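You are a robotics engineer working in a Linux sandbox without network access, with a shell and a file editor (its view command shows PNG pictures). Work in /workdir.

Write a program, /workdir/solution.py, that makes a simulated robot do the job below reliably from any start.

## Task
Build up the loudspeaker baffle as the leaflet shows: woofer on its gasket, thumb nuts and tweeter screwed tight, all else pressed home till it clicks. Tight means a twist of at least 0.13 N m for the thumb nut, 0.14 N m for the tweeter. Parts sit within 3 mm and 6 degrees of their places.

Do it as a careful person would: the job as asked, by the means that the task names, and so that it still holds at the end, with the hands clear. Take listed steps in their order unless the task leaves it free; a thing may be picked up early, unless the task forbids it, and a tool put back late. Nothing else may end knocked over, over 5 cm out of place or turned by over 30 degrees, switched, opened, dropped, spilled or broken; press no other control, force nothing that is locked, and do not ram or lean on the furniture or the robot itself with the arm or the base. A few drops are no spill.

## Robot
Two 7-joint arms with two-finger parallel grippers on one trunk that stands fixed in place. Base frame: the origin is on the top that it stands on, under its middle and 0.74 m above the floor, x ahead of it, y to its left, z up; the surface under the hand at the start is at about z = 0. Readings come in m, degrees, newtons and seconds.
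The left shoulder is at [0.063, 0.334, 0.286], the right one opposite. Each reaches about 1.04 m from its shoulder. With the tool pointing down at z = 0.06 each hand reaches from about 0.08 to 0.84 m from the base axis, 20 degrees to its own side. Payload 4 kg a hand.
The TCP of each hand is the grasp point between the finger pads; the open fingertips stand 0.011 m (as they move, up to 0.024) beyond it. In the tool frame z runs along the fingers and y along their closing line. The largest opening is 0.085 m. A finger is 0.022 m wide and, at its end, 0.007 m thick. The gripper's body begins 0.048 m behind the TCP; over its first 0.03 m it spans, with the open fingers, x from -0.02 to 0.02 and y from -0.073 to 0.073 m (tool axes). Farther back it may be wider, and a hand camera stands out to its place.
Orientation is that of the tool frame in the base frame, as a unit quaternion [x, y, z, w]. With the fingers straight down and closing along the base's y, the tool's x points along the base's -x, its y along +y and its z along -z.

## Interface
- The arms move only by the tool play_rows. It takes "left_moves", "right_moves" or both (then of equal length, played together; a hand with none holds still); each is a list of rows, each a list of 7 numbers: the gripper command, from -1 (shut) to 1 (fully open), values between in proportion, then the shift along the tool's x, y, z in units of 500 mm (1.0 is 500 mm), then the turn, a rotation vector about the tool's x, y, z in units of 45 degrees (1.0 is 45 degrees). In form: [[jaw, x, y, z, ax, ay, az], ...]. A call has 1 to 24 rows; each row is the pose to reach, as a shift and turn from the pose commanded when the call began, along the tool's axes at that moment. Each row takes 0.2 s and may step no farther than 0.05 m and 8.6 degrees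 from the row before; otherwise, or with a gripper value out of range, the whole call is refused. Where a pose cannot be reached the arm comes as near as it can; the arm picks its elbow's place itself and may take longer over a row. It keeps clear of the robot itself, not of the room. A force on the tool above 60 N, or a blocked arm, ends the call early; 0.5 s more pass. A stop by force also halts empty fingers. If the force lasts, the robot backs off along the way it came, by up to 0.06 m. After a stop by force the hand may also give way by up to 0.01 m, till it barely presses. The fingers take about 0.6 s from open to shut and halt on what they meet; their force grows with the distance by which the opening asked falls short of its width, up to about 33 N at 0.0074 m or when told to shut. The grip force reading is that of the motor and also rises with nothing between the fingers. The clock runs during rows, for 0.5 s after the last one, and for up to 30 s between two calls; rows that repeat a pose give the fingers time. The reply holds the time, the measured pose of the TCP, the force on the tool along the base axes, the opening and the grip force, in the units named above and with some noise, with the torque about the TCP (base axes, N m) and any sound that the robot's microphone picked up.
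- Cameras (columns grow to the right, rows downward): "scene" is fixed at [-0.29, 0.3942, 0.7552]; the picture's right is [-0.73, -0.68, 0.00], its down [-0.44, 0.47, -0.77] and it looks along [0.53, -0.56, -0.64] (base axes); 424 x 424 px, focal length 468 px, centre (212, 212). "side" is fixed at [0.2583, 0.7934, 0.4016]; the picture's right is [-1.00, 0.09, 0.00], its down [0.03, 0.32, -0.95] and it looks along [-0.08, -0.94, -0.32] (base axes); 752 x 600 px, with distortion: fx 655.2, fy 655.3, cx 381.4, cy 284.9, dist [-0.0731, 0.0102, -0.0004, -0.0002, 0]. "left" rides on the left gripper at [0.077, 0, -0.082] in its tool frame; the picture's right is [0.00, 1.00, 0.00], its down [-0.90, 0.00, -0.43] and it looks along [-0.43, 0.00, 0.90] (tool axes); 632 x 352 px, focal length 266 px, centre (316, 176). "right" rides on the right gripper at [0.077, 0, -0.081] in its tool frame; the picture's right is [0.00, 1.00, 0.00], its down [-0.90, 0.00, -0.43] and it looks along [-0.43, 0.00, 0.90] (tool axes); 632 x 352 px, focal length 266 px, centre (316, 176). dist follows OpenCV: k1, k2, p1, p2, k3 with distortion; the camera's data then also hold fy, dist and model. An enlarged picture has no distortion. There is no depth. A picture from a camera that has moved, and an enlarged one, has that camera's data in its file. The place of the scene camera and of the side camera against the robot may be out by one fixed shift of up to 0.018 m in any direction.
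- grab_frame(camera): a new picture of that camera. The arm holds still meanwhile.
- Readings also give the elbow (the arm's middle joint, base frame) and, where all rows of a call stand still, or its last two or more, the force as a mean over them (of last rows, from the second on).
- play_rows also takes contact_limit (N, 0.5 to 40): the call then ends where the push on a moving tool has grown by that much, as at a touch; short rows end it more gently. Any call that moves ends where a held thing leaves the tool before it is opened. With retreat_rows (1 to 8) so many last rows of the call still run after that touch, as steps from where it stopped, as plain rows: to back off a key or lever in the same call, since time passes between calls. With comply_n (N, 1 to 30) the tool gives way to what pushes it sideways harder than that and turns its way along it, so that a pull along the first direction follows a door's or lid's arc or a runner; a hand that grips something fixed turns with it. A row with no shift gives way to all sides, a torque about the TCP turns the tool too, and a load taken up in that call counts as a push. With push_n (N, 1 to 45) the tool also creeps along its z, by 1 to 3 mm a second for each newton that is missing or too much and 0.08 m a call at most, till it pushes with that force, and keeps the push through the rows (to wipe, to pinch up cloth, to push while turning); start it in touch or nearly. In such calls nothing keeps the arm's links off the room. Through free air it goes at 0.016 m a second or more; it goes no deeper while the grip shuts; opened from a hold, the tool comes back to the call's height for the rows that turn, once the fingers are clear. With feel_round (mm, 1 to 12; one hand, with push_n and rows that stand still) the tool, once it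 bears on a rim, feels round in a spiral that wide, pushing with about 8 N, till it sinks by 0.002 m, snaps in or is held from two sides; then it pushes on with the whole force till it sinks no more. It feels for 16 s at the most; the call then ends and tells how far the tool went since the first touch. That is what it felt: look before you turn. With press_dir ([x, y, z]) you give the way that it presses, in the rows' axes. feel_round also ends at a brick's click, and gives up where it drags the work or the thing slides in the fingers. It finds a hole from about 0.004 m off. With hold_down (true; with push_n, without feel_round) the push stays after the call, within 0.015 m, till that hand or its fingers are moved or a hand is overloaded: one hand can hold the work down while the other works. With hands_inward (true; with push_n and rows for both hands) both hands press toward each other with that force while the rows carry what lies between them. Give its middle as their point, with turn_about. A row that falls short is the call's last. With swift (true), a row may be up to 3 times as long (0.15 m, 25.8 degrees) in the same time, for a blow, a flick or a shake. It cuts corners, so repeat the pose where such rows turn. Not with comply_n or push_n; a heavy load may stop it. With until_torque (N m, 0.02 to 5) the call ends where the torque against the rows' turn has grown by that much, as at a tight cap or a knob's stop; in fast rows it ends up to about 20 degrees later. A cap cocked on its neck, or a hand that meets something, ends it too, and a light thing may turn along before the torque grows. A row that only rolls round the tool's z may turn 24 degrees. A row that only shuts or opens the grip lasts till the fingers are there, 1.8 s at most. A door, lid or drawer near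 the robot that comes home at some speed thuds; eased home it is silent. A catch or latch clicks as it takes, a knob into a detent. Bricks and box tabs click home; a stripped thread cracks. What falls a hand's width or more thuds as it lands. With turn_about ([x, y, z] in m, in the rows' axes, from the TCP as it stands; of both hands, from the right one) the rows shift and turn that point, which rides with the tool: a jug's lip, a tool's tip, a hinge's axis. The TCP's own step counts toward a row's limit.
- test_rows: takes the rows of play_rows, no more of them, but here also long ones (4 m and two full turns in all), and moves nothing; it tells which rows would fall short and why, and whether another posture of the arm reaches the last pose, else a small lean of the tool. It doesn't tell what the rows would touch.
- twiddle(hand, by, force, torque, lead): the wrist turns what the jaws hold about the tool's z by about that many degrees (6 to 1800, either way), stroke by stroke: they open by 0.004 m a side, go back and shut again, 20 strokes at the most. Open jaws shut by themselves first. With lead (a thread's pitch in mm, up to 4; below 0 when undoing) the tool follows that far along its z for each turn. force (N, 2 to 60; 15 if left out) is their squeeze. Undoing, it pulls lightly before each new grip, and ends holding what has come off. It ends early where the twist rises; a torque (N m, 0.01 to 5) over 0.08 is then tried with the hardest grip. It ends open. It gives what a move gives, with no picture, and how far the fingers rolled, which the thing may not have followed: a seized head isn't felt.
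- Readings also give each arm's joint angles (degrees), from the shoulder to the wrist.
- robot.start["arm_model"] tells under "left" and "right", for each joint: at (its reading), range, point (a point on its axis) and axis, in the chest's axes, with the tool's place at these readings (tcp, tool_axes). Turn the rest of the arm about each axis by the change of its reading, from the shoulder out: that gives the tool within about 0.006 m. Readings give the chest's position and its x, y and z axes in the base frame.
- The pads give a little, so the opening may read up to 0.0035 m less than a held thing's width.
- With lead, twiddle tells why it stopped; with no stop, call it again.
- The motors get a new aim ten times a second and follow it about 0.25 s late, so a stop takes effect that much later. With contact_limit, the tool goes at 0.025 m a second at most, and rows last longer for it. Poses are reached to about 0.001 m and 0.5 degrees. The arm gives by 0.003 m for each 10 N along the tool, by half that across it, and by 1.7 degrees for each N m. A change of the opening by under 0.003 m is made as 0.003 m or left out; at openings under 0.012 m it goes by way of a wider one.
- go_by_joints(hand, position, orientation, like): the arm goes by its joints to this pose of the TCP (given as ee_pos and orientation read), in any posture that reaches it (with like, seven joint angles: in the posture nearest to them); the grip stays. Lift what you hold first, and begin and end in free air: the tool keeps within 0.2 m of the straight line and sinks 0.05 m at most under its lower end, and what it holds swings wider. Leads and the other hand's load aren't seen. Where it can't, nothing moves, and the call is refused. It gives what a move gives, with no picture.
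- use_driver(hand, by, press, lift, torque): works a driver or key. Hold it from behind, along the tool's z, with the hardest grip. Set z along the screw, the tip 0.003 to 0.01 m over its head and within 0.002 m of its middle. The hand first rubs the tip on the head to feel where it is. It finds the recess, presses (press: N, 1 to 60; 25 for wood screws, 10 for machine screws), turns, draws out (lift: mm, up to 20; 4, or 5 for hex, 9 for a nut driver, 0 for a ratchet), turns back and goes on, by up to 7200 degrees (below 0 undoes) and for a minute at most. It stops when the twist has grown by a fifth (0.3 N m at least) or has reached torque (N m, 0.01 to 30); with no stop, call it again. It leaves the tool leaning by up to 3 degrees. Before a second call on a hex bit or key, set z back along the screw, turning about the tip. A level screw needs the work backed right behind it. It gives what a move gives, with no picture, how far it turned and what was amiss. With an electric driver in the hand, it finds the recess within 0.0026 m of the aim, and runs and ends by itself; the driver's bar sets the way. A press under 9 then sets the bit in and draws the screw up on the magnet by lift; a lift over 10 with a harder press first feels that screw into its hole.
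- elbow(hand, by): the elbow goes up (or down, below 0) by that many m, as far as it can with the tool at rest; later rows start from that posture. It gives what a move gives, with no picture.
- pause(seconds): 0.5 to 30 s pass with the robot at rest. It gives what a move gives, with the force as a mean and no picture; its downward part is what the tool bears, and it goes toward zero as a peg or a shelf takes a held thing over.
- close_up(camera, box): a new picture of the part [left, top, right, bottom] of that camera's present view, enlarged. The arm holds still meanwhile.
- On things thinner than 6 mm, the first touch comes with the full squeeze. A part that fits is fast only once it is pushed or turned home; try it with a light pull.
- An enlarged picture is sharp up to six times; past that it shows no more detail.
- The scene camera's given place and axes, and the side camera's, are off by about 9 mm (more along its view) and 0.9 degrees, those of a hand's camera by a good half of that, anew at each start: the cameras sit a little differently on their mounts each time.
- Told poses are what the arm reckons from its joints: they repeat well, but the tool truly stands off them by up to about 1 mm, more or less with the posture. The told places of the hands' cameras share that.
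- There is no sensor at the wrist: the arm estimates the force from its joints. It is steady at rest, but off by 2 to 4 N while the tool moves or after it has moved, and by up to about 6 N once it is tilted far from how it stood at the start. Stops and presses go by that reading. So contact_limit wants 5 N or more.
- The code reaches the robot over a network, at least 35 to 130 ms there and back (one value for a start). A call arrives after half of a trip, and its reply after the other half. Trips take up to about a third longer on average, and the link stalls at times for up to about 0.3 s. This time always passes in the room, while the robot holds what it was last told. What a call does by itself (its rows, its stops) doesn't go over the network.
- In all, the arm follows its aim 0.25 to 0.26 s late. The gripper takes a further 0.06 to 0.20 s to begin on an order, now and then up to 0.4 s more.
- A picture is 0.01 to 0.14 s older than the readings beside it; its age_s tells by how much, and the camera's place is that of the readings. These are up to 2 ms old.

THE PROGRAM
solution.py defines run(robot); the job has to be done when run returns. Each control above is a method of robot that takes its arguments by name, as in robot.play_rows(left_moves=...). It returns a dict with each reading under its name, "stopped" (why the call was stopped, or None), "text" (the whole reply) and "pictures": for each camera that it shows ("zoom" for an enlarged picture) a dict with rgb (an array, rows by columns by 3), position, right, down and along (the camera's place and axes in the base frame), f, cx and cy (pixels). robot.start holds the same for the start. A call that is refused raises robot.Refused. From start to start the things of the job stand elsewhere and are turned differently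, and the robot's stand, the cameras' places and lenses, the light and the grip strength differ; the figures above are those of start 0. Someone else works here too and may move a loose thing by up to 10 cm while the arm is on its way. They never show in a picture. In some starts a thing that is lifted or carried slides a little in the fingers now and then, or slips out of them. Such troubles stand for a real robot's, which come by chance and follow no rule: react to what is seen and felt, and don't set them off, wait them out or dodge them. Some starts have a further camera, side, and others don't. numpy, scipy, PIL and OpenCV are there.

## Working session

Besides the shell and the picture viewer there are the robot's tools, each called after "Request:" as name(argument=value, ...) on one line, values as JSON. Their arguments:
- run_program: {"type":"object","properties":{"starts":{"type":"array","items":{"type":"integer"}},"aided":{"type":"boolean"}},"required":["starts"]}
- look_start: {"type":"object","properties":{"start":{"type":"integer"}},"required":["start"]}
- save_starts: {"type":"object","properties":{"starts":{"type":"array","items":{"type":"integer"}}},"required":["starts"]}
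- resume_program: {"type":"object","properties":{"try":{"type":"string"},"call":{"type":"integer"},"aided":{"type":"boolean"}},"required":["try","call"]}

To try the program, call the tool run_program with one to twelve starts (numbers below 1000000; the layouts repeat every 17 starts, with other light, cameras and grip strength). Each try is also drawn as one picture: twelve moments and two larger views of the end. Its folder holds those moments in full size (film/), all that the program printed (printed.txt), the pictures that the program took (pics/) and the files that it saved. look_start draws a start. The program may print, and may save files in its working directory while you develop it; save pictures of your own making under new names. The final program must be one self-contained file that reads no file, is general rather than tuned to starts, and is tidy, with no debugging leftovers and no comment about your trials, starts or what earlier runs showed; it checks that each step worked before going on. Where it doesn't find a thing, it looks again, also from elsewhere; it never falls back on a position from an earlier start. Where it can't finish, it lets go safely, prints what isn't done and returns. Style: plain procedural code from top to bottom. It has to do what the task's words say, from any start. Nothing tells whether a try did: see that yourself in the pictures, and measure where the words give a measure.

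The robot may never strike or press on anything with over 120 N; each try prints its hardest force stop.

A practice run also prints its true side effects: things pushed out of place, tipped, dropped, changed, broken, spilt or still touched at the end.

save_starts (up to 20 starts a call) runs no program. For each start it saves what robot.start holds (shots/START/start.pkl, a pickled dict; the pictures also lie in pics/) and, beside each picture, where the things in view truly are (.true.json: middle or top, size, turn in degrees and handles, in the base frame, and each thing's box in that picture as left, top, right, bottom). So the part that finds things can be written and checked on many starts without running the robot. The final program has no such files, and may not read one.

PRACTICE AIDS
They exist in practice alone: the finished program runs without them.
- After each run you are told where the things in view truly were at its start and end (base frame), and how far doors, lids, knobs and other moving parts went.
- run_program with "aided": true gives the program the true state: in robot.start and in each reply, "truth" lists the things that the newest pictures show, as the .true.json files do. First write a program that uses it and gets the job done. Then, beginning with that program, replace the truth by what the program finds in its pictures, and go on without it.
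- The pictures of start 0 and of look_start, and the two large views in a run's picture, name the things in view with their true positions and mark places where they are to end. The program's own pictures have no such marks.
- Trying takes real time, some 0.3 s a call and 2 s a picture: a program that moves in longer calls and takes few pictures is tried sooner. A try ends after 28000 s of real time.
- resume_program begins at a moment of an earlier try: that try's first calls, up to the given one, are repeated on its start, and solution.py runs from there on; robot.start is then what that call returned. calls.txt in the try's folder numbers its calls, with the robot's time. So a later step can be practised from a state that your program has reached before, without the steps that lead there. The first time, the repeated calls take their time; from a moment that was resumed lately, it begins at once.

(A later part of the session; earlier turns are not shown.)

```bash
cd /workdir && cat src/70_look.py src/75_find.py
```

```text
# ---------------------------------------------------------------- looking with the hands' cameras

MOUNT = pose((0.077, 0, -0.0817), axes((-0.4308, 0, 0.9025), Y))
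OPEN_FINGERS = dict(solids=[], lines=[line((a[0], s * a[1], a[2]), (b[0], s * b[1], b[2])) for s in (-1, 1) for a, b in (
    ((-11, 42.9, -24), (-11, 42.9, 5)), ((-5, 42.9, 11), (6, 42.9, 11)), ((11, 49.6, -12), (11, 49.6, 5)),
    ((11, 44.5, -24), (11, 44.5, 3)), ((9.5, 44, 9.1), (9.5, 49.5, 9.1)), ((11, 44.5, -26.6), (11, 49.5, -26.6)))])


def picture(job, hand, frame=None):
    """A picture of the hand's camera, or of a part [left, top, right, bottom] of it."""
    if frame is None:
        shot = command(job, "grab_frame", camera=hand)["pictures"][hand]
    else:
        shot = command(job, "close_up", camera=hand, box=[int(v) for v in frame])["pictures"]["zoom"]
    tool = tool_pose(job, hand)
    return dict(pose=tool @ job["mount"][hand], f=shot["f"], centre=np.array([shot["cx"], shot["cy"]]) - 0.5,
                rgb=np.asarray(shot["rgb"], np.float32), fields={},
                screens=[(pads(opening(job, hand)), tool), whole_hand(job, other(hand))])


def close_up(job, hand, points, margin):
    """A picture of the points and of a margin (m) round them."""
    camera = dict(job["lens"][hand], pose=tool_pose(job, hand) @ job["mount"][hand])
    pixels, size = project(camera, points), camera["size"]
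    border = margin * camera["f"] / np.linalg.norm(points.mean(0) - camera["pose"][:3, 3])
    low, high = np.clip(pixels.min(0) - border, 0, size), np.clip(pixels.max(0) + border, 0, size)
    extent = size * max(((high - low) / size).max(), 0.2)
    corner = np.clip((low + high - extent) / 2, 0, size - extent)
    return picture(job, hand, [*corner, *(corner + extent)])


def calibrate(job, hand):
    """Find how the camera truly sits on the hand, from where it sees the open fingers."""
    job["mount"][hand] = MOUNT
    whole = picture(job, hand)
    job["lens"][hand] = dict(f=whole["f"], centre=whole["centre"], size=np.array(whole["rgb"].shape[1::-1]))
    view = dict(picture(job, hand, (130, 190, 502, 352)), pose=MOUNT, screens=[])
    shifts = np.tile(np.eye(4), (21 * 21 * 31, 1, 1))
    shifts[:, :3, 3] = grid((12, 1.2), (12, 1.2), (18, 1.2)) * MM @ MOUNT[:3, :3].T
    scores = edge_scores(view, shifts, *visible_edges(view, OPEN_FINGERS, np.eye(4)), 1.6)
    fits = [refine(view, OPEN_FINGERS, shifts[k], MOUNT, [4 * MM] * 3 + [0.01] * 3) for k in np.argsort(-scores)[:12]]
    seen, share = max(fits, key=lambda fit: fit[1])
    job["mount"][hand] = inverse(seen) @ MOUNT
    return share > 0.7


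def spins_freely(kind, T):
    """Whether the part looks the same however it is turned about the vertical."""
    return kind["turn"] < 90 and abs(T[2, 2]) > 0.99


def middle_of(kind, T):
    points = apply(T, skin(body(kind)))
    return (points.min(0) + points.max(0)) / 2


def in_front(job, thing):
    """What may hide the thing, as (solids, pose)."""
    return [(masses(KINDS[t["name"]]), t["pose"]) for t in job["things"] if t is not thing]


def search(view, kind, T, frame, reach, screens):
    """The pose at which the outline best follows the picture's edges, within reach along and about the frame's axes."""
    points, directions = visible_edges(view, kind, T, screens, 8)
    if len(points) < 12:
        return T
    world = apply(T, points)
    pixel = np.median(np.linalg.norm(world - view["pose"][:3, 3], axis=1)) / view["f"]
    levers = np.array([1, 1, 1] + [np.percentile(np.linalg.norm(world - frame[:3, 3], axis=1), 80)] * 3)
    blur = np.clip((reach * levers).max() / pixel / 14, 1.0, 4.0)
    moves = grid(*zip(reach, np.maximum(1.5 * blur * pixel / levers, np.divide(reach, 12))))
    poses = np.tile(np.eye(4), (len(moves), 1, 1))
    poses[:, :3, :3], poses[:, :3, 3] = Rotation.from_rotvec(moves[:, 3:]).as_matrix(), moves[:, :3]
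    poses = frame @ poses @ inverse(frame) @ T
    every = len(points) // 150 + 1
    return poses[edge_scores(view, poses, points[::every], directions[::every], blur).argmax()]


def match(view, kind, T, frame, likely, possible, screens=()):
    """Fit a part that is likely to be near T but may be farther off; its pose and the share of its edges seen."""
    close = refine(view, kind, T, frame, likely, screens)
    if close[1] > 0.8:
        return close
    found = search(view, kind, T, frame, np.array(possible), screens)
    far = refine(view, kind, found, found @ inverse(T) @ frame, np.maximum(likely, 0.3 * np.array(possible)), screens)
    return far if far[1] > close[1] + 0.06 else close


def match_lying(view, kind, T, middle, reach, twist, screens):
    """Fit a part that rests within reach (m) and twist (degrees, about the middle) of T."""
    twist = 0 if spins_freely(kind, T) else np.radians(twist)
    return match(view, kind, T, pose(middle), [2 * MM, 2 * MM, 0.3 * MM, 0, 0, min(twist, 0.02)],
                 [reach, reach, 0, 0, 0, twist], screens)


def match_aslant(view, kind, T, screens, most):
    """Fit a part that lies near T but leans on something, by up to so many degrees more or less."""
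    eye, middle, points = view["pose"][:3, 3], middle_of(kind, T), apply(T, skin(body(kind)))
    twist, fits = 0 if spins_freely(kind, T) else 0.1, []
    for tilt in np.radians(grid((most, 10), (most, 10), (0, 1))):
        move = pose(middle) @ nudge([0, 0, 0, *tilt]) @ pose(-middle)
        rise = points[:, 2].min() - apply(move, points)[:, 2].min()
        frame = pose(middle + (eye - middle) * rise / (eye - middle)[2])
        S = search(view, kind, frame @ pose(-middle) @ move @ T, frame, np.array([7 * MM, 7 * MM, 0, 0, 0, twist]), screens)
        for _ in range(2):
            S, share = refine(view, kind, S, frame, [2 * MM, 2 * MM, 3 * MM, 0.06, 0.06, 0.03], screens)
        fits.append((S, share))
    return max(fits, key=lambda fit: fit[1])


def put(job, thing, T):
    """Note where a thing is; all that is fitted to it goes along."""
    for t in job["things"]:
        if t["host"] is thing:
            put(job, t, T @ inverse(thing["pose"]) @ t["pose"])
    thing["pose"] = T


def locate(job, hand, thing):
    """Measure where a loose thing lies, from close by; False if it is not where it was."""
    kind, T, screens = KINDS[thing["name"]], thing["pose"], in_front(job, thing)
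    view = close_up(job, hand, apply(T, skin(body(kind))), 15 * MM)
    if thing["ground"][2, 2] > 0.9999:
        S, share = match_lying(view, kind, T, middle_of(kind, T), 9 * MM, 15, screens)
        S = raised(S, T[2, 3] - S[2, 3])
    else:
        S, share = match_aslant(view, kind, T, screens, 10)
    if share > kind.get("sure", 0.48):
        thing.update(pose=S, ground=S @ inverse(T) @ thing["ground"])
    return share > kind.get("sure", 0.48)


def follow_baffle(job, hand):
    """The baffle is loose on the bench: see where it is now."""
    baffle = named(job, "baffle")[0]
    T, share = match_lying(picture(job, hand), KINDS["baffle"], baffle["pose"], tool_pose(job, hand)[:3, 3],
                           8 * MM, 10, in_front(job, baffle))
    if share > 0.4:
        put(job, baffle, raised(T, -T[2, 3]))
    return share > 0.4


def see_load(job, view, likely=(1 * MM, 0.5 * MM, 1 * MM, 0.005, 0.03, 0.005)):
    """Measure how the load sits in the fingers; False if it is not seen there."""
    load = job["load"]
    tool = tool_pose(job, load["hand"])
    pinch = tool @ shift(0, 0, fingertip(opening(job, load["hand"])) - 8 * MM)
    kind = KINDS[load["thing"]["name"]]
    T, share = match(view, kind, tool @ load["held"], pinch, likely, [9 * MM, 0, 9 * MM, 0, 0.3, 0],
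                     in_front(job, load["thing"]))
    if share > kind.get("sure", 0.48):
        load["thing"]["pose"], load["held"] = T, inverse(tool) @ T
    return share > kind.get("sure", 0.48)


def match_host(job, view, host, place, likely):
    """Fit the thing that takes a part, with all that is printed on it: roughly first, then closely."""
    kind, T = KINDS[host["name"]], host["pose"]
    for reach, twist in ((7 * MM, 0.08), (1.8 * MM, 0)):
        T, share = match(view, dict(kind, lines=kind.get("printed", [])), T, pose((T @ place)[:3, 3]),
                         likely, [reach, reach, 0, 0, 0, twist], in_front(job, host))
    return T, share


def see_host(job, view, host, place):
    """Measure where the thing is that takes a part; False if it is not where it was."""
    T, share = match_host(job, view, host, place, [1.5 * MM, 1.5 * MM, 0.7 * MM, 0, 0, 0.005])
    if share > 0.35:
        root = host["host"] or host
        put(job, root, T @ inverse(host["pose"]) @ root["pose"])
    return share > 0.35


def see_load_from_side(job, view, host, place):
    """Measure the load in a picture of the other hand, whose camera is first placed by what it sees of the host."""
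    T, share = match_host(job, view, host, place, [3 * MM, 3 * MM, 3 * MM, 0.004, 0.004, 0.01])
    view["pose"] = host["pose"] @ inverse(T) @ view["pose"]
    return share > 0.35 and see_load(job, view, (1.5 * MM, 0, 1.5 * MM, 0, 0.05, 0))


def side_views(job, hand, marks):
    """Tool poses from which the hand's camera sees marks by the other hand's fingers from the side, the best first."""
    spot, worker = marks.mean(0), whole_hand(job, other(hand))
    samples = grid((180, 15), (8, 8), (90, 30), (15, 15), (0.03, 0.03)) + (0, 36, 0, 15, 0.22)
    bearing, rise, roll, lean = np.radians(samples[:, :4].T)
    rays = (about(Z, bearing) * about(Y, -rise)).apply(X)
    tools = np.tile(np.eye(4), (len(samples), 1, 1))
    tools[:, :3, :3] = (about(Z, bearing) * about(Y, lean) * about(Z, roll)).as_matrix() @ DOWN[:3, :3]
    eyes = spot + rays * samples[:, 4:]
    tools[:, :3, 3] = eyes - tools[:, :3, :3] @ MOUNT[:3, 3]
    seen = np.einsum("ni,nij->nj", -rays, tools[:, :3, :3] @ MOUNT[:3, :3])
    sideways = np.abs(rays @ worker[1][:3, 1])
    costs = strain(hand, tools) + 8 * np.abs(sideways - 0.7) + 10 * samples[:, 4] + 0.3 * np.abs(roll) + lean
    costs -= 3 * rays[:, 1] * SHOULDERS[hand][1]
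    good = np.flatnonzero((np.abs(seen[:, :2]) < (0.9, 0.45) * seen[:, 2:]).all(1) & (sideways > 0.4) & np.isfinite(costs))
    bodies = obstacles(job) + [worker, (worker[0], raised(worker[1], 35 * MM))]
    good = good[clearance(bodies, tools[good], hand_balls(WIDEST)) > 15 * MM]
    screens = in_front(job, job["load"]["thing"]) + [worker]
    for k in good:
        covered = [hidden(solids, apply(inverse(T), marks), apply(inverse(T), eyes[k]))
                   for solids, T in screens + [(pads(WIDEST), tools[k])]]
        costs[k] += 8 * np.any(covered, axis=0).mean()
    return tools[good[np.argsort(costs[good])]]


def watch(job, place):
    """Bring the free hand to where it sees the load's underside and its place from the side; False if it cannot."""
    hand, kind = other(job["load"]["hand"]), KINDS[job["load"]["thing"]["name"]]
    points = skin(body(kind), 4 * MM)
    points = points[points[:, 2] < 3 * MM]
    marks = apply(raised(place, kind["entry"] + 4 * MM), points)
    for tool in side_views(job, hand, marks)[:40:2]:
        way = way_to(job, hand, job["aim"][hand], tool, beside=whole_hand(job, other(hand)))
        if way and reachable(job, hand, way):
            job["jaw"][hand] = 1.0
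            travel(job, hand, tool)
            return True
    return False


def see_in_place(job, hand, thing, host, place):
    """Measure a part that has been set on its place: its offset from there, or None if it is not seen there."""
    kind = KINDS[thing["name"]]
    follow_baffle(job, hand)
    view = close_up(job, hand, apply(thing["pose"], skin(body(kind))), 30 * MM)
    see_host(job, view, host, place)
    T, share = match(view, kind, thing["pose"], pose(thing["pose"][:3, 3]), [0.4 * MM, 0.4 * MM, 3 * MM, 0.01, 0.01, 0],
                     [0, 0, 6 * MM, 0, 0, 0], in_front(job, thing))
    return apply(inverse(host["pose"] @ place), T[:3, 3]) if share > kind.get("sure", 0.48) else None

# ---------------------------------------------------------------- finding things

TILE = (105, 0, 527, 235)
GROUNDS = ["mat", "stand", "baffle", "board"]  # what a fallen part may lie on
BY_SIZE = ["woofer", "gasket", "board", "tweeter", "tube", "large coil", "small coil", "bass capacitor",
           "treble capacitor", "resistor", "nut"]


def uncovered(view, bodies):
    """Which pixels show none of these bodies."""
    mask = np.ones(view["rgb"].shape[:2], np.uint8)
    for solids, T in [*bodies, *view["screens"]]:
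        for solid in solids:
            points = np.maximum(apply(T, skin([solid], max(solid[2].max() / 5, 2 * MM))), (-9, -9, 0))
            points = points[(points - view["pose"][:3, 3]) @ view["pose"][:3, 2] > 0.02]
            if len(points):
                cv2.fillConvexPoly(mask, cv2.convexHull(np.rint(project(view, points)).astype(np.int32)), 0)
    return cv2.erode(mask, np.ones((5, 5)))


def mat_colour(view, mat, mask):
    """The mat's colour in this picture."""
    pixels = project(view, apply(mat, grid((0.15, 0.01), (0.34, 0.01), (0, 1))))
    columns, rows = np.rint(pixels[in_picture(view, pixels)]).astype(int).T
    colours = view["rgb"][rows, columns][mask[rows, columns] > 0]
    return np.median(colours, axis=0) if len(colours) > 20 else np.median(view["rgb"], axis=(0, 1))


def tinted(view, reference, tint):
    """Which pixels have a part's colour, given as ranges of brightness, redness and blueness against the mat's."""
    red, green, blue = np.log((cv2.GaussianBlur(view["rgb"], (0, 0), 1) + 1) / (reference + 1)).transpose(2, 0, 1)
    shades = np.dstack([green, red - green, blue - green])
    return ((shades > np.array(tint)[:, 0]) & (shades < np.array(tint)[:, 1])).all(2).astype(np.float32)


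def level_map(view, mask, colour, z, pixel):
    """A picture's edges and colour marks within the mask, redrawn as a map of the level z, and each cell's place."""
    rows, columns = view["rgb"].shape[:2]
    eye = view["pose"][:3, 3]
    corners = np.clip(on_level(view, [(0, 0), (columns, 0), (0, rows), (columns, rows)], z), eye - 0.55, eye + 0.55)
    x, y = np.meshgrid(*(np.arange(corners[:, k].min(), corners[:, k].max(), pixel) for k in (0, 1)))
    places = np.dstack([x, y, np.full(x.shape, z)])
    pixels = project(view, places).astype(np.float32)
    soft = cv2.GaussianBlur(np.dstack([view["rgb"], colour]), (0, 0), 0.4 * pixel * view["f"] / (eye[2] - z))
    chart = cv2.remap(soft, pixels, None, cv2.INTER_LINEAR, borderMode=cv2.BORDER_REPLICATE)
    layers = np.dstack([edge_field(dict(rgb=chart[..., :3], fields={}), 1.2), chart[..., 3]])
    return (layers * cv2.remap(mask, pixels, None, cv2.INTER_NEAREST)[..., None]).astype(np.float32), places


def pattern(kind, T, points, directions, pixel, half):
    """What a level map shows of a part at T: its edges, and its colour inside the rim but not outside."""
    out = np.zeros((2 * half + 1, 2 * half + 1, 3), np.float32)
    cells = np.rint(apply(T, points) / pixel).astype(int) + half
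    dx, dy, _ = (directions @ T[:3, :3].T).T
    np.add.at(out, (cells[:, 1], cells[:, 0]), np.column_stack([dy * dy - dx * dx, -2 * dx * dy, 0 * dx]) / len(cells))
    foot = np.zeros(out.shape[:2], np.uint8)
    for solid in body(kind):
        corners = np.rint(apply(T, skin([solid], solid[2].max() / 2))[:, :2] / pixel).astype(np.int32) + half
        cv2.fillConvexPoly(foot, cv2.convexHull(corners), 1)
    inside, outside = foot - cv2.erode(foot, np.ones((11, 11))), cv2.dilate(foot, np.ones((9, 9))) - foot
    out[..., 2] = 2 * inside / inside.sum() - outside / outside.sum()
    return out


def likely_poses(view, mask, colour, kind, T):
    """The poses, lying as at T, that best suit the picture's edges and colours, each with its score; the best first."""
    spread = apply(T, skin(body(kind)))[:, :2]
    radius = np.linalg.norm(spread, axis=1).max()
    pixel = max(radius / 30, 1 * MM)
    points, directions = outline(kind, apply(inverse(T), 2 * Z), 1.5 * pixel)
    heights = apply(T, points)[:, 2]
    level = np.percentile(heights, 65)
    keep = (np.abs(heights - level) < 3 * pixel + 2 * MM) & (np.abs(directions @ T[2, :3]) < 0.5)
    layers, places = level_map(view, mask, colour, level, pixel)
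    half = int(radius / pixel) + 6
    padded = np.pad(layers, ((half, half), (half, half), (0, 0)))
    best, best_yaw = np.full(layers.shape[:2], -1.0), np.zeros(layers.shape[:2])
    for yaw in [0] if spins_freely(kind, T) else np.arange(0, kind["turn"] if T[2, 2] > 0.99 else 360, 180 / half):
        shape = pattern(kind, spin(Z, yaw) @ T, points[keep], directions[keep], pixel, half)
        score = cv2.matchTemplate(padded, shape, cv2.TM_CCORR)
        best_yaw[score > best], best = yaw, np.maximum(score, best)
    peaks = np.argwhere((best >= cv2.dilate(best, np.ones((half, half)))) & (best > 1))
    found = [(best[r, c], pose(places[r, c] * (1, 1, 0)) @ spin(Z, best_yaw[r, c]) @ T) for r, c in peaks]
    return sorted(found, key=lambda f: -f[0])


def look_alikes(kind, T):
    """The poses that a part at T is easily mistaken for, T among them."""
    middle = apply(T, body(kind)[0][1])
    reverse = pose(middle) @ spin(Z, 180) @ pose(-middle) @ T
    return [T] if spins_freely(kind, T) or (kind["turn"] <= 180 and T[2, 2] > 0.99) else [T, reverse]


def best_match(view, kind, T, reach, twist, screens):
    fits = [match_lying(view, kind, S, middle_of(kind, S), reach, twist, screens) for S in look_alikes(kind, T)]
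    return max(fits, key=lambda fit: fit[1])


def is_over(solid, T, point):
    """Whether the point lies over or under a box."""
    return (np.abs(apply(inverse(T), point) - solid[1])[:2] < solid[2][:2]).all()


def on_bench(job, point):
    x, y, _ = apply(inverse(named(job, "mat")[0]["pose"]), point)
    return x < 0.34 and -0.47 < y < 0.46 and point[0] > -0.05


def guesses(job, view, name, fallen):
    """Where a loose part may lie in this picture, as (score, pose, the level it lies on); the best first."""
    kind, mat = KINDS[name], named(job, "mat")[0]
    beneath = GROUNDS if fallen else ["stand"] if name == "gasket" else []
    bodies = [(body(KINDS[t["name"]]), t["pose"]) for t in job["things"] if t["name"] not in beneath]
    mask, colour = uncovered(view, bodies + [(FURNITURE, mat["pose"])]), tinted(view, view["mat"], kind["tint"])
    found = []
    for support in [None] + [t for t in job["things"] if fallen and t["name"] in ("mat", "baffle", "board")]:
        top = support and KINDS[support["name"]]["solids"][0]
        level = apply(support["pose"], top[1] + top[2])[2] if support else 0
        lifts = [8 * MM, 0] if name == "gasket" and not support else [0]
        for T in (raised(resting(kind, rest), level + lift) for lift in lifts
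                  for rest in kind["rests"] + (kind.get("falls", []) if fallen else [])):
            found += [(score, S, level) for score, S in likely_poses(view, mask, colour, kind, T)
                      if on_bench(job, S[:3, 3]) and (not support or is_over(top, support["pose"], middle_of(kind, S)))]
    return sorted(found, key=lambda f: -f[0])


def missing(job):
    """The names of the parts that are not all known, the large ones first."""
    return [name for name in BY_SIZE if len(named(job, name)) < sum(step[0] == name for step in STEPS)]


def look_for(job, hand, name, view, fallen):
    """Note a part that the picture shows and that an enlarged picture confirms; False if there is none."""
    kind = KINDS[name]
    screens = [(masses(KINDS[t["name"]]), t["pose"]) for t in job["things"] if not (fallen and t["name"] in GROUNDS)]
    reach = 0.2 * np.ptp(skin(body(kind)), axis=0).max()
    rough = [(*best_match(view, kind, T, min(reach, 16 * MM), 8, screens), score, level)
             for score, T, level in guesses(job, view, name, fallen)[:8 if fallen else 6]]
    fits = []
    for T, share, _, level in sorted(rough, key=lambda r: -r[1] - 0.3 * r[2])[:3]:
        if share < (0.25 if fallen else 0.45):
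            continue
        zoom = close_up(job, hand, apply(T, skin(body(kind))), 15 * MM)
        S, share = best_match(zoom, kind, T, 6 * MM, 8, screens)
        S, ground = raised(S, T[2, 3] - S[2, 3]), shift(0, 0, level)
        fits.append((share, S, ground))
        for S in look_alikes(kind, S) if fallen and share < 0.8 else ():
            aslant, share = match_aslant(zoom, kind, S, screens, 20)
            fits.append((share - 0.1, aslant, aslant @ inverse(S) @ ground))
        if max(fit[0] for fit in fits) > (0.8 if fallen else 0.55):
            break
    share, T, ground = max(fits + [(0, None, None)], key=lambda fit: fit[0])
    if share > 0.55:
        job["things"].append(dict(name=name, pose=T, ground=ground, host=None))
        if name == "gasket" and not named(job, "stand"):
            S, _ = best_match(zoom, KINDS["stand"], pose(T[:3, 3] * (1, 1, 0)), 5 * MM, 45, screens)
            job["things"].append(dict(name="stand", pose=S, host=None))
    return share > 0.55


def go_over(job, point, height, turn):
    """Bring a camera over a point of the bench; the hand that carries it."""
    tools = [shift(point[0], point[1], height) @ spin(Z, turn + extra) @ shift(0.02, 0, 0) @ DOWN for extra in (0, 60, -60)]
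    options = [(3 * k + strain(hand, tool[None])[0] + np.linalg.norm(point - SHOULDERS[hand]), hand, k)
               for k, tool in enumerate(tools) for hand in SHOULDERS]
    for cost, hand, k in sorted(options):
        if np.isfinite(cost) and way_to(job, hand, job["aim"][hand], tools[k]):
            park(job, other(hand))
            if reachable(job, hand, way_to(job, hand, job["aim"][hand], tools[k])):
                job["jaw"][hand] = 1.0
                travel(job, hand, tools[k])
                return hand
    return None


def find_baffle(job):
    """Find the baffle, wherever it lies, and the mat under it."""
    kind = KINDS["baffle"]
    for point in ((0.44, -0.16, 0), (0.44, 0.1, 0), (0.4, -0.4, 0), (0.3, -0.16, 0)):
        hand = go_over(job, np.array(point), 0.33, 0)
        if not hand:
            continue
        view = picture(job, hand)
        screens = [(masses(KINDS[t["name"]]), t["pose"]) for t in job["things"] if t["name"] == "leaflet"]
        rough = likely_poses(view, uncovered(view, []), tinted(view, np.median(view["rgb"], axis=(0, 1)), kind["tint"]), kind, np.eye(4))
        T, share = max([best_match(view, kind, T, 10 * MM, 5, screens) for _, T in rough[:4]] + [(None, 0)], key=lambda f: f[1])
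        if share < 0.6:
            continue
        if named(job, "baffle"):
            return put(job, named(job, "baffle")[0], raised(T, -T[2, 3]))
        mat, share = match_lying(view, KINDS["mat"], pose(T[:3, 3] * (1, 1, 0)), T[:3, 3], 0.11, 6, [(masses(kind), T)])
        if share > 0.55:
            job["things"] += [dict(name=name, pose=raised(S, -S[2, 3]), host=None) for name, S in (("baffle", T), ("mat", mat))]
            return
    require(False, "the baffle and its mat are not to be seen")


def find_leaflet(job):
    """The leaflet stands behind the mat, in the way of the hands."""
    mat = named(job, "mat")[0]["pose"]
    likely = mat @ at(174, 4, 0) @ KINDS["leaflet"]["rests"][0]
    for point in ((0.17, -0.2, 0), (0.17, -0.05, 0), (0.12, 0.1, 0)):
        hand = go_over(job, apply(mat, point), 0.33, 0)
        if hand:
            T, share = match_lying(picture(job, hand, TILE), KINDS["leaflet"], likely, likely[:3, 3], 0.05, 5, [])
            if share > 0.55:
                return job["things"].append(dict(name="leaflet", pose=T, host=None))
    require(False, "the leaflet is not to be seen")


def find_parts(job, hint=None):
    """Look for all parts that are not known: round the hint first, then all over the bench, from several sides."""
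    mat = named(job, "mat")[0]["pose"]
    lookouts = [] if hint is None else [(hint, 0.33, 0), (hint, 0.22, 90), (hint, 0.22, -90)]
    lookouts += [(apply(mat, (x, y, 0)), 0.33, 0) for x, y in ((0.17, -0.2), (-0.12, -0.2), (-0.12, 0.18), (0.17, 0.18))]
    lookouts += [(apply(mat, (x, y, 0)), 0.26, turn) for y, turn in ((-0.3, -90), (0, 0), (0.25, 90)) for x in (0.1, -0.16)]
    for number, (point, height, turn) in enumerate(lookouts):
        hand = missing(job) and go_over(job, point, height, turn)
        if hand:
            view = picture(job, hand, TILE)
            view["mat"] = mat_colour(view, mat, uncovered(view, obstacles(job)))
            for name in missing(job):
                while name in missing(job) and look_for(job, hand, name, view, hint is not None or number > 3):
                    pass
```

```bash
cd /workdir && cat src/80_work.py src/90_run.py
```

```text
# ---------------------------------------------------------------- taking a part and setting it down

def note_exit(job, hand, gap, away):
    """Before the hand goes into a tight place, note how it gets out: the opening, the direction and the height."""
    job["exit"][hand] = gap, away, job["aim"][hand][2, 3]


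def back_out(job, hand):
    _, away, height = job["exit"].pop(hand)
    goal = pose(away * max(height - job["aim"][hand][2, 3], 0) / away[2]) @ job["aim"][hand]
    stopped = straight(job, hand, goal, 0.02)["stopped"]
    require(not stopped or ("left the tool" in stopped and not job["load"]), "the hand was stopped as it drew back")
    if not near(tool_pose(job, hand), goal, 3 * MM, 2):
        settle(job, hand, goal)


def let_go(job, hand):
    set_jaws(job, hand, job["exit"][hand][0])
    job["load"] = None
    back_out(job, hand)


def holds(job, load):
    return -4.5 * MM < opening(job, load["hand"]) - load["width"] < 2 * MM


def forget(job, thing, place):
    """The thing is not where it was thought to be; it has to be looked for round that place."""
    job["things"] = [t for t in job["things"] if t is not thing]
    job["hint"] = np.array([place[0], place[1], 0])


def workable(job, thing, plan):
    """Whether there are clear ways for a plan, and the arm says that it can go them."""
    hand, grip, kind = plan["hand"], plan["grip"], KINDS[thing["name"]]
    grasp, end = plan["start"] @ grip, plan["end"] @ grip
    above, over = pose(plan["taking"][1]) @ grasp, raised(end, kind["entry"] + 10 * MM)
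    there = way_to(job, hand, job["aim"][hand], above)
    onward = there and way_to(job, hand, above, over, dict(thing=thing, held=inverse(grip)), plan["width"])
    if not onward or not all(way_to(job, hand, T, parking(hand)) for T in (above, pose(plan["leaving"][1]) @ end)):
        return False
    park(job, other(hand))
    tools = sample(there, 10) + [grasp, above] + sample(onward, 10) + [end, pose(plan["leaving"][1]) @ end]
    return reachable(job, hand, tools)


def choose(job, name, goal, tried):
    """The loose part of that name that is easiest to bring to the goal, and the plan for it."""
    loose = [t for t in named(job, name) if not t["host"]]
    require(loose, "no %s is to be seen" % name)
    options = [(plan["cost"] + 4 * sum(near(plan["start"] @ plan["grip"], T, 0.03, 20) for T in tried), t, plan)
               for t in loose for plan in plans_for(job, t, goal)]
    options.sort(key=lambda option: option[0])
    for _ in range(2):
        for _, thing, plan in options[:25]:
            if workable(job, thing, plan):
                return thing, plan
        for hand in SHOULDERS:
            park(job, hand)
    require(False, "no way to take the " + name)


def take(job, thing, plan):
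    """Pick the thing up; it is the job's load from then on."""
    hand, (gap, away) = plan["hand"], plan["taking"]
    thing["pose"] = plan["start"]
    job["jaw"][hand] = 1.0
    travel(job, hand, pose(away) @ thing["pose"] @ plan["grip"])
    if not locate(job, hand, thing):
        forget(job, thing, thing["pose"][:3, 3])
        require(False, "the part is not where it was")
    goal = thing["pose"] @ plan["grip"]
    note_exit(job, hand, gap, away)
    set_jaws(job, hand, gap)
    settle(job, hand, pose(0.8 * away) @ goal)
    straight(job, hand, goal, contact_limit=7)
    require(near(tool_pose(job, hand), goal, 3 * MM, 3), "the fingers met something")
    set_jaws(job, hand, 0)
    held = nudge(difference(tool_pose(job, hand), goal) * (1, 0, 1, 0, 1, 0)) @ inverse(plan["grip"])
    job["load"] = dict(plan, thing=thing, held=held, start=thing["pose"])
    require(holds(job, job["load"]), "the fingers did not get the part")
    back_out(job, hand)


def has_room(job, tool):
    """Whether the hand with the load can stand so."""
    load = job["load"]
    room = clearance(obstacles(job, load["thing"]), tool[None], hand_balls(load["width"]))[0]
    return room > -3.5 * MM and np.isfinite(strain(load["hand"], tool[None])[0])


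def look_at_load(job, hand, *places):
    """An enlarged picture of the load and of the places where it is to go."""
    load = job["load"]
    load["thing"]["pose"] = tool_pose(job, load["hand"]) @ load["held"]
    points = skin(body(KINDS[load["thing"]["name"]]))
    return close_up(job, hand, np.concatenate([apply(T, points) for T in (load["thing"]["pose"], *places)]), 28 * MM)


def set_down(job, end, ground, leaving):
    """Lay the load on the bench, in the given pose or as near to it as the grip allows."""
    load = job["load"]
    hand, (gap, away) = load["hand"], leaving
    travel(job, hand, pose(away) @ end @ load["grip"], load)
    note_exit(job, hand, gap, away)
    see_load(job, look_at_load(job, hand))
    goal = end @ inverse(load["held"])
    goal = goal if has_room(job, goal) else end @ load["grip"]
    straight(job, hand, pose(0.8 * away) @ goal)
    if not straight(job, hand, raised(goal, 6 * MM), contact_limit=6)["stopped"]:
        straight(job, hand, raised(goal, -6 * MM), 1 * MM, contact_limit=5)
    load["thing"].update(pose=end, ground=ground)
    let_go(job, hand)


def recover(job):
    """After a broken-off attempt, get back to empty hands in free air."""
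    load = job["load"]
    if load and holds(job, load):
        park(job, other(load["hand"]))
        if load["hand"] in job["exit"]:
            back_out(job, load["hand"])
        set_down(job, load["start"], load["thing"]["ground"], load["taking"])
    elif load:
        forget(job, load["thing"], tool_pose(job, load["hand"])[:3, 3])
        job["load"] = None
        job["exit"].setdefault(load["hand"], (opening(job, load["hand"]), Z, job["aim"][load["hand"]][2, 3] + BACK))
    for hand in list(job["exit"]):
        let_go(job, hand)


# ---------------------------------------------------------------- fitting a part

def line_up(job, host, place, watched):
    """Hold the load just over its place, by sight; the tool's pose with the part right home."""
    load = job["load"]
    hand, kind = load["hand"], KINDS[load["thing"]["name"]]
    goal = host["pose"] @ place @ inverse(load["held"])
    for _ in range(3):
        settle(job, hand, raised(goal, kind["entry"] + 5 * MM))
        view = look_at_load(job, hand, host["pose"] @ place)
        require(watched or see_load(job, view), "the part is not seen in the fingers")
        job["baffle_lost"] = not see_host(job, view, host, place)
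        require(not job["baffle_lost"], "its place is not seen")
        if watched:
            side = look_at_load(job, other(hand), host["pose"] @ place)
            require(see_load_from_side(job, side, host, place) or see_load(job, view), "the part is not seen in the fingers")
        before, goal = goal, host["pose"] @ place @ inverse(load["held"])
        require(has_room(job, goal), "the part has shifted too far in the fingers")
        if near(before, goal, 1.5 * MM, 1.5):
            break
    return goal


def lower(job, hand, goal, kind):
    """Lower the load gently; how far over the goal it comes to bear."""
    settle(job, hand, raised(goal, kind["entry"] + 1.5 * MM), 0.5 * MM)
    straight(job, hand, raised(goal, -1 * MM), (kind["entry"] + 3 * MM) / 18, contact_limit=5)
    return tool_pose(job, hand)[2, 3] - goal[2, 3]


def push_down(job, hand, goal, force, **options):
    """Push straight down with a force; how far over the goal the tool is then."""
    tool = job["aim"][hand]
    play(job, hand, [tool] * 6, push_n=force, press_dir=(-tool[2, :3]).tolist(), **options)
    return tool_pose(job, hand)[2, 3] - goal[2, 3]


def feel_in(job, hand, goal, kind):
    """Lower the load till it sits in its place, feeling round for the way in; False if it does not."""
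    enough = kind["seat"] + 2.5 * MM
    return (lower(job, hand, goal, kind) < enough or push_down(job, hand, goal, 9) < enough
            or push_down(job, hand, goal, 10, feel_round=3) < enough)


def plug_in(job, hand, goal, kind):
    """Push the load's legs into their holes till it clicks or goes no farther; False if they miss."""
    left = lower(job, hand, goal, kind)
    for force, highest in ((9, 10 * MM), (14, 9 * MM), (20, 6.3 * MM), (27, 5.5 * MM)):
        if left < highest and not job["clicked"]:
            left = push_down(job, hand, goal, force)
    return job["clicked"] or left < 3 * MM


def set_in(job, host, place, how):
    """Bring the load to its place and let go of it there."""
    load = job["load"]
    hand, thing = load["hand"], load["thing"]
    kind = KINDS[thing["name"]]
    place = place @ spin(Z, heading((inverse(host["pose"] @ place) @ load["end"])[:2, 0]))
    travel(job, hand, raised(load["end"], kind["entry"] + 10 * MM) @ inverse(load["held"]), load)
    note_exit(job, hand, load["leaving"][0], Z)
    thing["pose"] = tool_pose(job, hand) @ load["held"]
    leaning = tool_pose(job, hand)[2, 2] > -np.cos(np.radians(20))
    watched = (leaning or how == "plug") and watch(job, host["pose"] @ place)
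    for _ in range(5):
        if (plug_in if how == "plug" else feel_in)(job, hand, line_up(job, host, place, watched), kind):
            job["exit"][hand] = *load["leaving"], job["aim"][hand][2, 3] + load["leaving"][1][2]
            thing.update(pose=raised(host["pose"] @ place, kind["seat"]), host=host)
            return let_go(job, hand)
        straight(job, hand, raised(job["aim"][hand], 10 * MM), 4 * MM)
    require(False, "the part does not go in")


# ---------------------------------------------------------------- making a part fast

def stand_over(job, thing, tool, width, turn=15):
    """Bring a hand upright over the thing, in the given tool pose or turned from it in such steps; the hand."""
    tools = np.array([tool @ spin(Z, angle) for angle in range(0, 360, turn)])
    options = []
    for hand in SHOULDERS:
        costs, gaps, _ = ease(hand, tools, width, obstacles(job, thing))
        options += [(cost + np.dot(apart(job["aim"][hand], T), (3, 0.003)), hand, gap, raised(T, BACK))
                    for cost, gap, T in zip(costs, gaps, tools) if np.isfinite(cost)]
    for _, hand, gap, above in sorted(options, key=lambda option: option[0])[:30]:
        way = way_to(job, hand, job["aim"][hand], above)
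        if way:
            park(job, other(hand))
            if reachable(job, hand, sample(way, 20) + [raised(above, -BACK)]):
                job["jaw"][hand] = 1.0
                travel(job, hand, above)
                note_exit(job, hand, gap, Z)
                return hand
    require(False, "no way to get over the " + thing["name"])


def check_in_place(job, hand, thing, host, place):
    """How high the thing is seen to stand over its place; one that is not there counts as loose again."""
    offset = see_in_place(job, hand, thing, host, place)
    if offset is None or np.linalg.norm(offset[:2]) > 2.5 * MM:
        forget(job, thing, thing["pose"][:3, 3])
        require(False, "the part is not on its place")
    return offset[2]


def over_middle(job, hand, T, height):
    """The tool's pose, turned as it is now, upright and at a height over the origin of T."""
    return pose(apply(T, height * Z), axes(-Z, job["aim"][hand][:3, 0]))


def touch_top(job, hand, thing, home):
    """Lay the fingertips on the part's top; how far over its home it stands."""
    kind = KINDS[thing["name"]]
    span = kind.get("span", 0)
    touch = over_middle(job, hand, home, kind["top"] + fingertip(span))
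    straight(job, hand, raised(touch, 0.8 * BACK))
    set_jaws(job, hand, span)
    straight(job, hand, raised(touch, 12 * MM), contact_limit=7)
    for _ in range(2):
        straight(job, hand, raised(touch, -3 * MM), 1 * MM, contact_limit=5)
        left = tool_pose(job, hand)[2, 3] - touch[2, 3]
        if left < kind["seat"] / 2 + 1 * MM:
            break
    return left


def press_home(job, thing, host, place):
    """Press on the part's top with the fingertips till it clicks."""
    kind = KINDS[thing["name"]]
    span = kind.get("span", 0)
    hand = stand_over(job, thing, thing["pose"] @ shift(0, 0, kind["top"] + fingertip(span)) @ DOWN, span)
    check_in_place(job, hand, thing, host, place)
    left = touch_top(job, hand, thing, host["pose"] @ place)
    require(left < 6.5 * MM, "the part stands too high to be pressed")
    home = raised(tool_pose(job, hand), -left)
    for force in (18, 24, 30, 40):
        left = push_down(job, hand, home, force)
        if job["clicked"]:
            break
    back_out(job, hand)
    thing["presses"] = thing.get("presses", 0) + 1
    require(job["clicked"] or (thing["presses"] > 1 and left < 1.5 * MM), "the part does not click home")


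def twiddle(job, hand, by, pitch):
    """Turn a part along its thread; whether the twist rose to what is asked."""
    reply = command(job, "twiddle", hand=hand, by=by, force=15, torque=TWIST, lead=pitch if by > 0 else -pitch)
    job["aim"][hand] = tool_pose(job, hand)
    require(opening(job, hand) > 10 * MM, "the fingers did not get the part")
    return "twist" in (reply["stopped"] or "")


def nip_up(job, hand, degrees):
    """Give a part that has met its seat a last small turn with the hardest grip."""
    set_jaws(job, hand, 0)
    play(job, hand, [job["aim"][hand] @ spin(Z, a) for a in np.arange(4, degrees + 1, 4)])


def screw_tight(job, thing, host, place):
    """Turn the part down its thread till it is tight, and feel that it is down."""
    kind = KINDS[thing["name"]]
    width = kind["holds"][0]["width"]
    height = kind["floor"] + 2 * MM + fingertip(width)
    hand = stand_over(job, thing, thing["pose"] @ shift(0, 0, height) @ DOWN, width)
    check_in_place(job, hand, thing, host, place)
    goal, gap = over_middle(job, hand, thing["pose"], height), job["exit"][hand][0]
    set_jaws(job, hand, gap)
    settle(job, hand, raised(goal, 0.8 * BACK))
    require(not straight(job, hand, goal, contact_limit=7)["stopped"], "the fingers met something")
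    try:
        if thing.pop("jammed", False):
            twiddle(job, hand, -150, kind["pitch"])
            set_jaws(job, hand, gap)
        tight = any(twiddle(job, hand, 1800, kind["pitch"]) for _ in range(4))
        if tight:
            unwind(job, hand, goal)
            nip_up(job, hand, kind["nip"])
    finally:
        set_jaws(job, hand, gap)
        straight(job, hand, raised(job["aim"][hand], 0.8 * BACK))
        unwind(job, hand, goal)
    left = touch_top(job, hand, thing, host["pose"] @ place)
    back_out(job, hand)
    thing.update(pose=raised(host["pose"] @ place, max(left, 0)), jammed=left > 2.2 * MM)
    require(tight and not thing["jammed"], "the part is not tight on its seat")


def make_room(job):
    """Where the leaflet leaves a leaning hand too little room, draw the baffle a little nearer by its board."""
    baffle, board, leaflet = (named(job, name)[0] for name in ("baffle", "board", "leaflet"))
    lacking = 150 * MM - (leaflet["pose"][0, 3] - board["pose"][0, 3])
    if lacking < 10 * MM or baffle.get("drawn"):
        return
    width, move = KINDS["board"]["holds"][0]["width"], shift(-min(lacking, 28 * MM), 0, 0)
    grip = shift(0, 0, 4 * MM + fingertip(width)) @ spin(Z, 90) @ DOWN
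    hand = stand_over(job, board, board["pose"] @ grip, width, 180)
    follow_baffle(job, hand)
    goal = min((board["pose"] @ grip @ spin(Z, a) for a in (0, 180)), key=lambda T: apart(T, job["aim"][hand])[1])
    set_jaws(job, hand, job["exit"][hand][0])
    settle(job, hand, raised(goal, 0.8 * BACK))
    require(not straight(job, hand, goal, contact_limit=7)["stopped"], "the fingers met something")
    set_jaws(job, hand, 0)
    baffle["drawn"] = True
    straight(job, hand, move @ goal, 3 * MM, rest=2)
    put(job, baffle, move @ baffle["pose"])
    let_go(job, hand)
    set_jaws(job, hand, WIDEST)
    job["baffle_lost"] = not follow_baffle(job, hand)


def attempt_step(job, name, host, place, how, tried):
    """Do what is still to be done of a step."""
    if how == "plug":
        make_room(job)
    if job["baffle_lost"]:
        find_baffle(job)
        job["baffle_lost"] = False
    there = [t for t in named(job, name) if t["host"] and apart(t["pose"], host["pose"] @ place)[0] < 0.015]
    if missing(job) and (job["hint"] is not None or not (there or [t for t in named(job, name) if not t["host"]])):
        hint, job["hint"] = job["hint"], None
        find_parts(job, hint)
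    for _ in range(0 if there else 4):
        thing, plan = choose(job, name, host["pose"] @ place, tried)
        tried.append(plan["start"] @ plan["grip"])
        take(job, thing, plan)
        if plan["final"]:
            job["clicked"] = False
            set_in(job, host, place, how)
            there = [thing]
            break
        set_down(job, plan["end"], np.eye(4), plan["leaving"])
    require(there, "the part cannot be taken the right way")
    thing = there[0]
    if how == "screw":
        screw_tight(job, thing, host, place)
    elif how == "lay":
        hand = min(SHOULDERS, key=lambda h: apart(job["aim"][h], thing["pose"])[0])
        set_jaws(job, hand, WIDEST)
        require(check_in_place(job, hand, thing, host, place) < 2.5 * MM, "the part is not down on its seat")
    else:
        press_home(job, thing, host, place)
    thing["pose"] = raised(thing["pose"], (host["pose"] @ place)[2, 3] - thing["pose"][2, 3])


def do_step(job, name, host, place, how):
    """Try a step till it is done; None then, else what stood in the way."""
    tried, trouble = [], None
    job["clicked"] = False
    for _ in range(8):
        try:
            recover(job)
            return attempt_step(job, name, named(job, host)[0], place, how, tried)
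        except (RuntimeError, job["robot"].Refused) as error:
            trouble = str(error)
    return trouble


# ---------------------------------------------------------------- the job

def get_ready(job):
    for hand in ("right", "left"):
        straighten(job, hand, parking(hand))
        calibrate(job, hand)
    find_baffle(job)
    find_leaflet(job)
    find_parts(job)


def new_job(robot):
    job = dict(robot=robot, reading=robot.start, jaw=dict(left=1.0, right=1.0), mount={}, lens={}, things=[], exit={},
               load=None, hint=None, baffle_lost=False, clicked=False)
    job["aim"] = {hand: tool_pose(job, hand) for hand in SHOULDERS}
    return job
```

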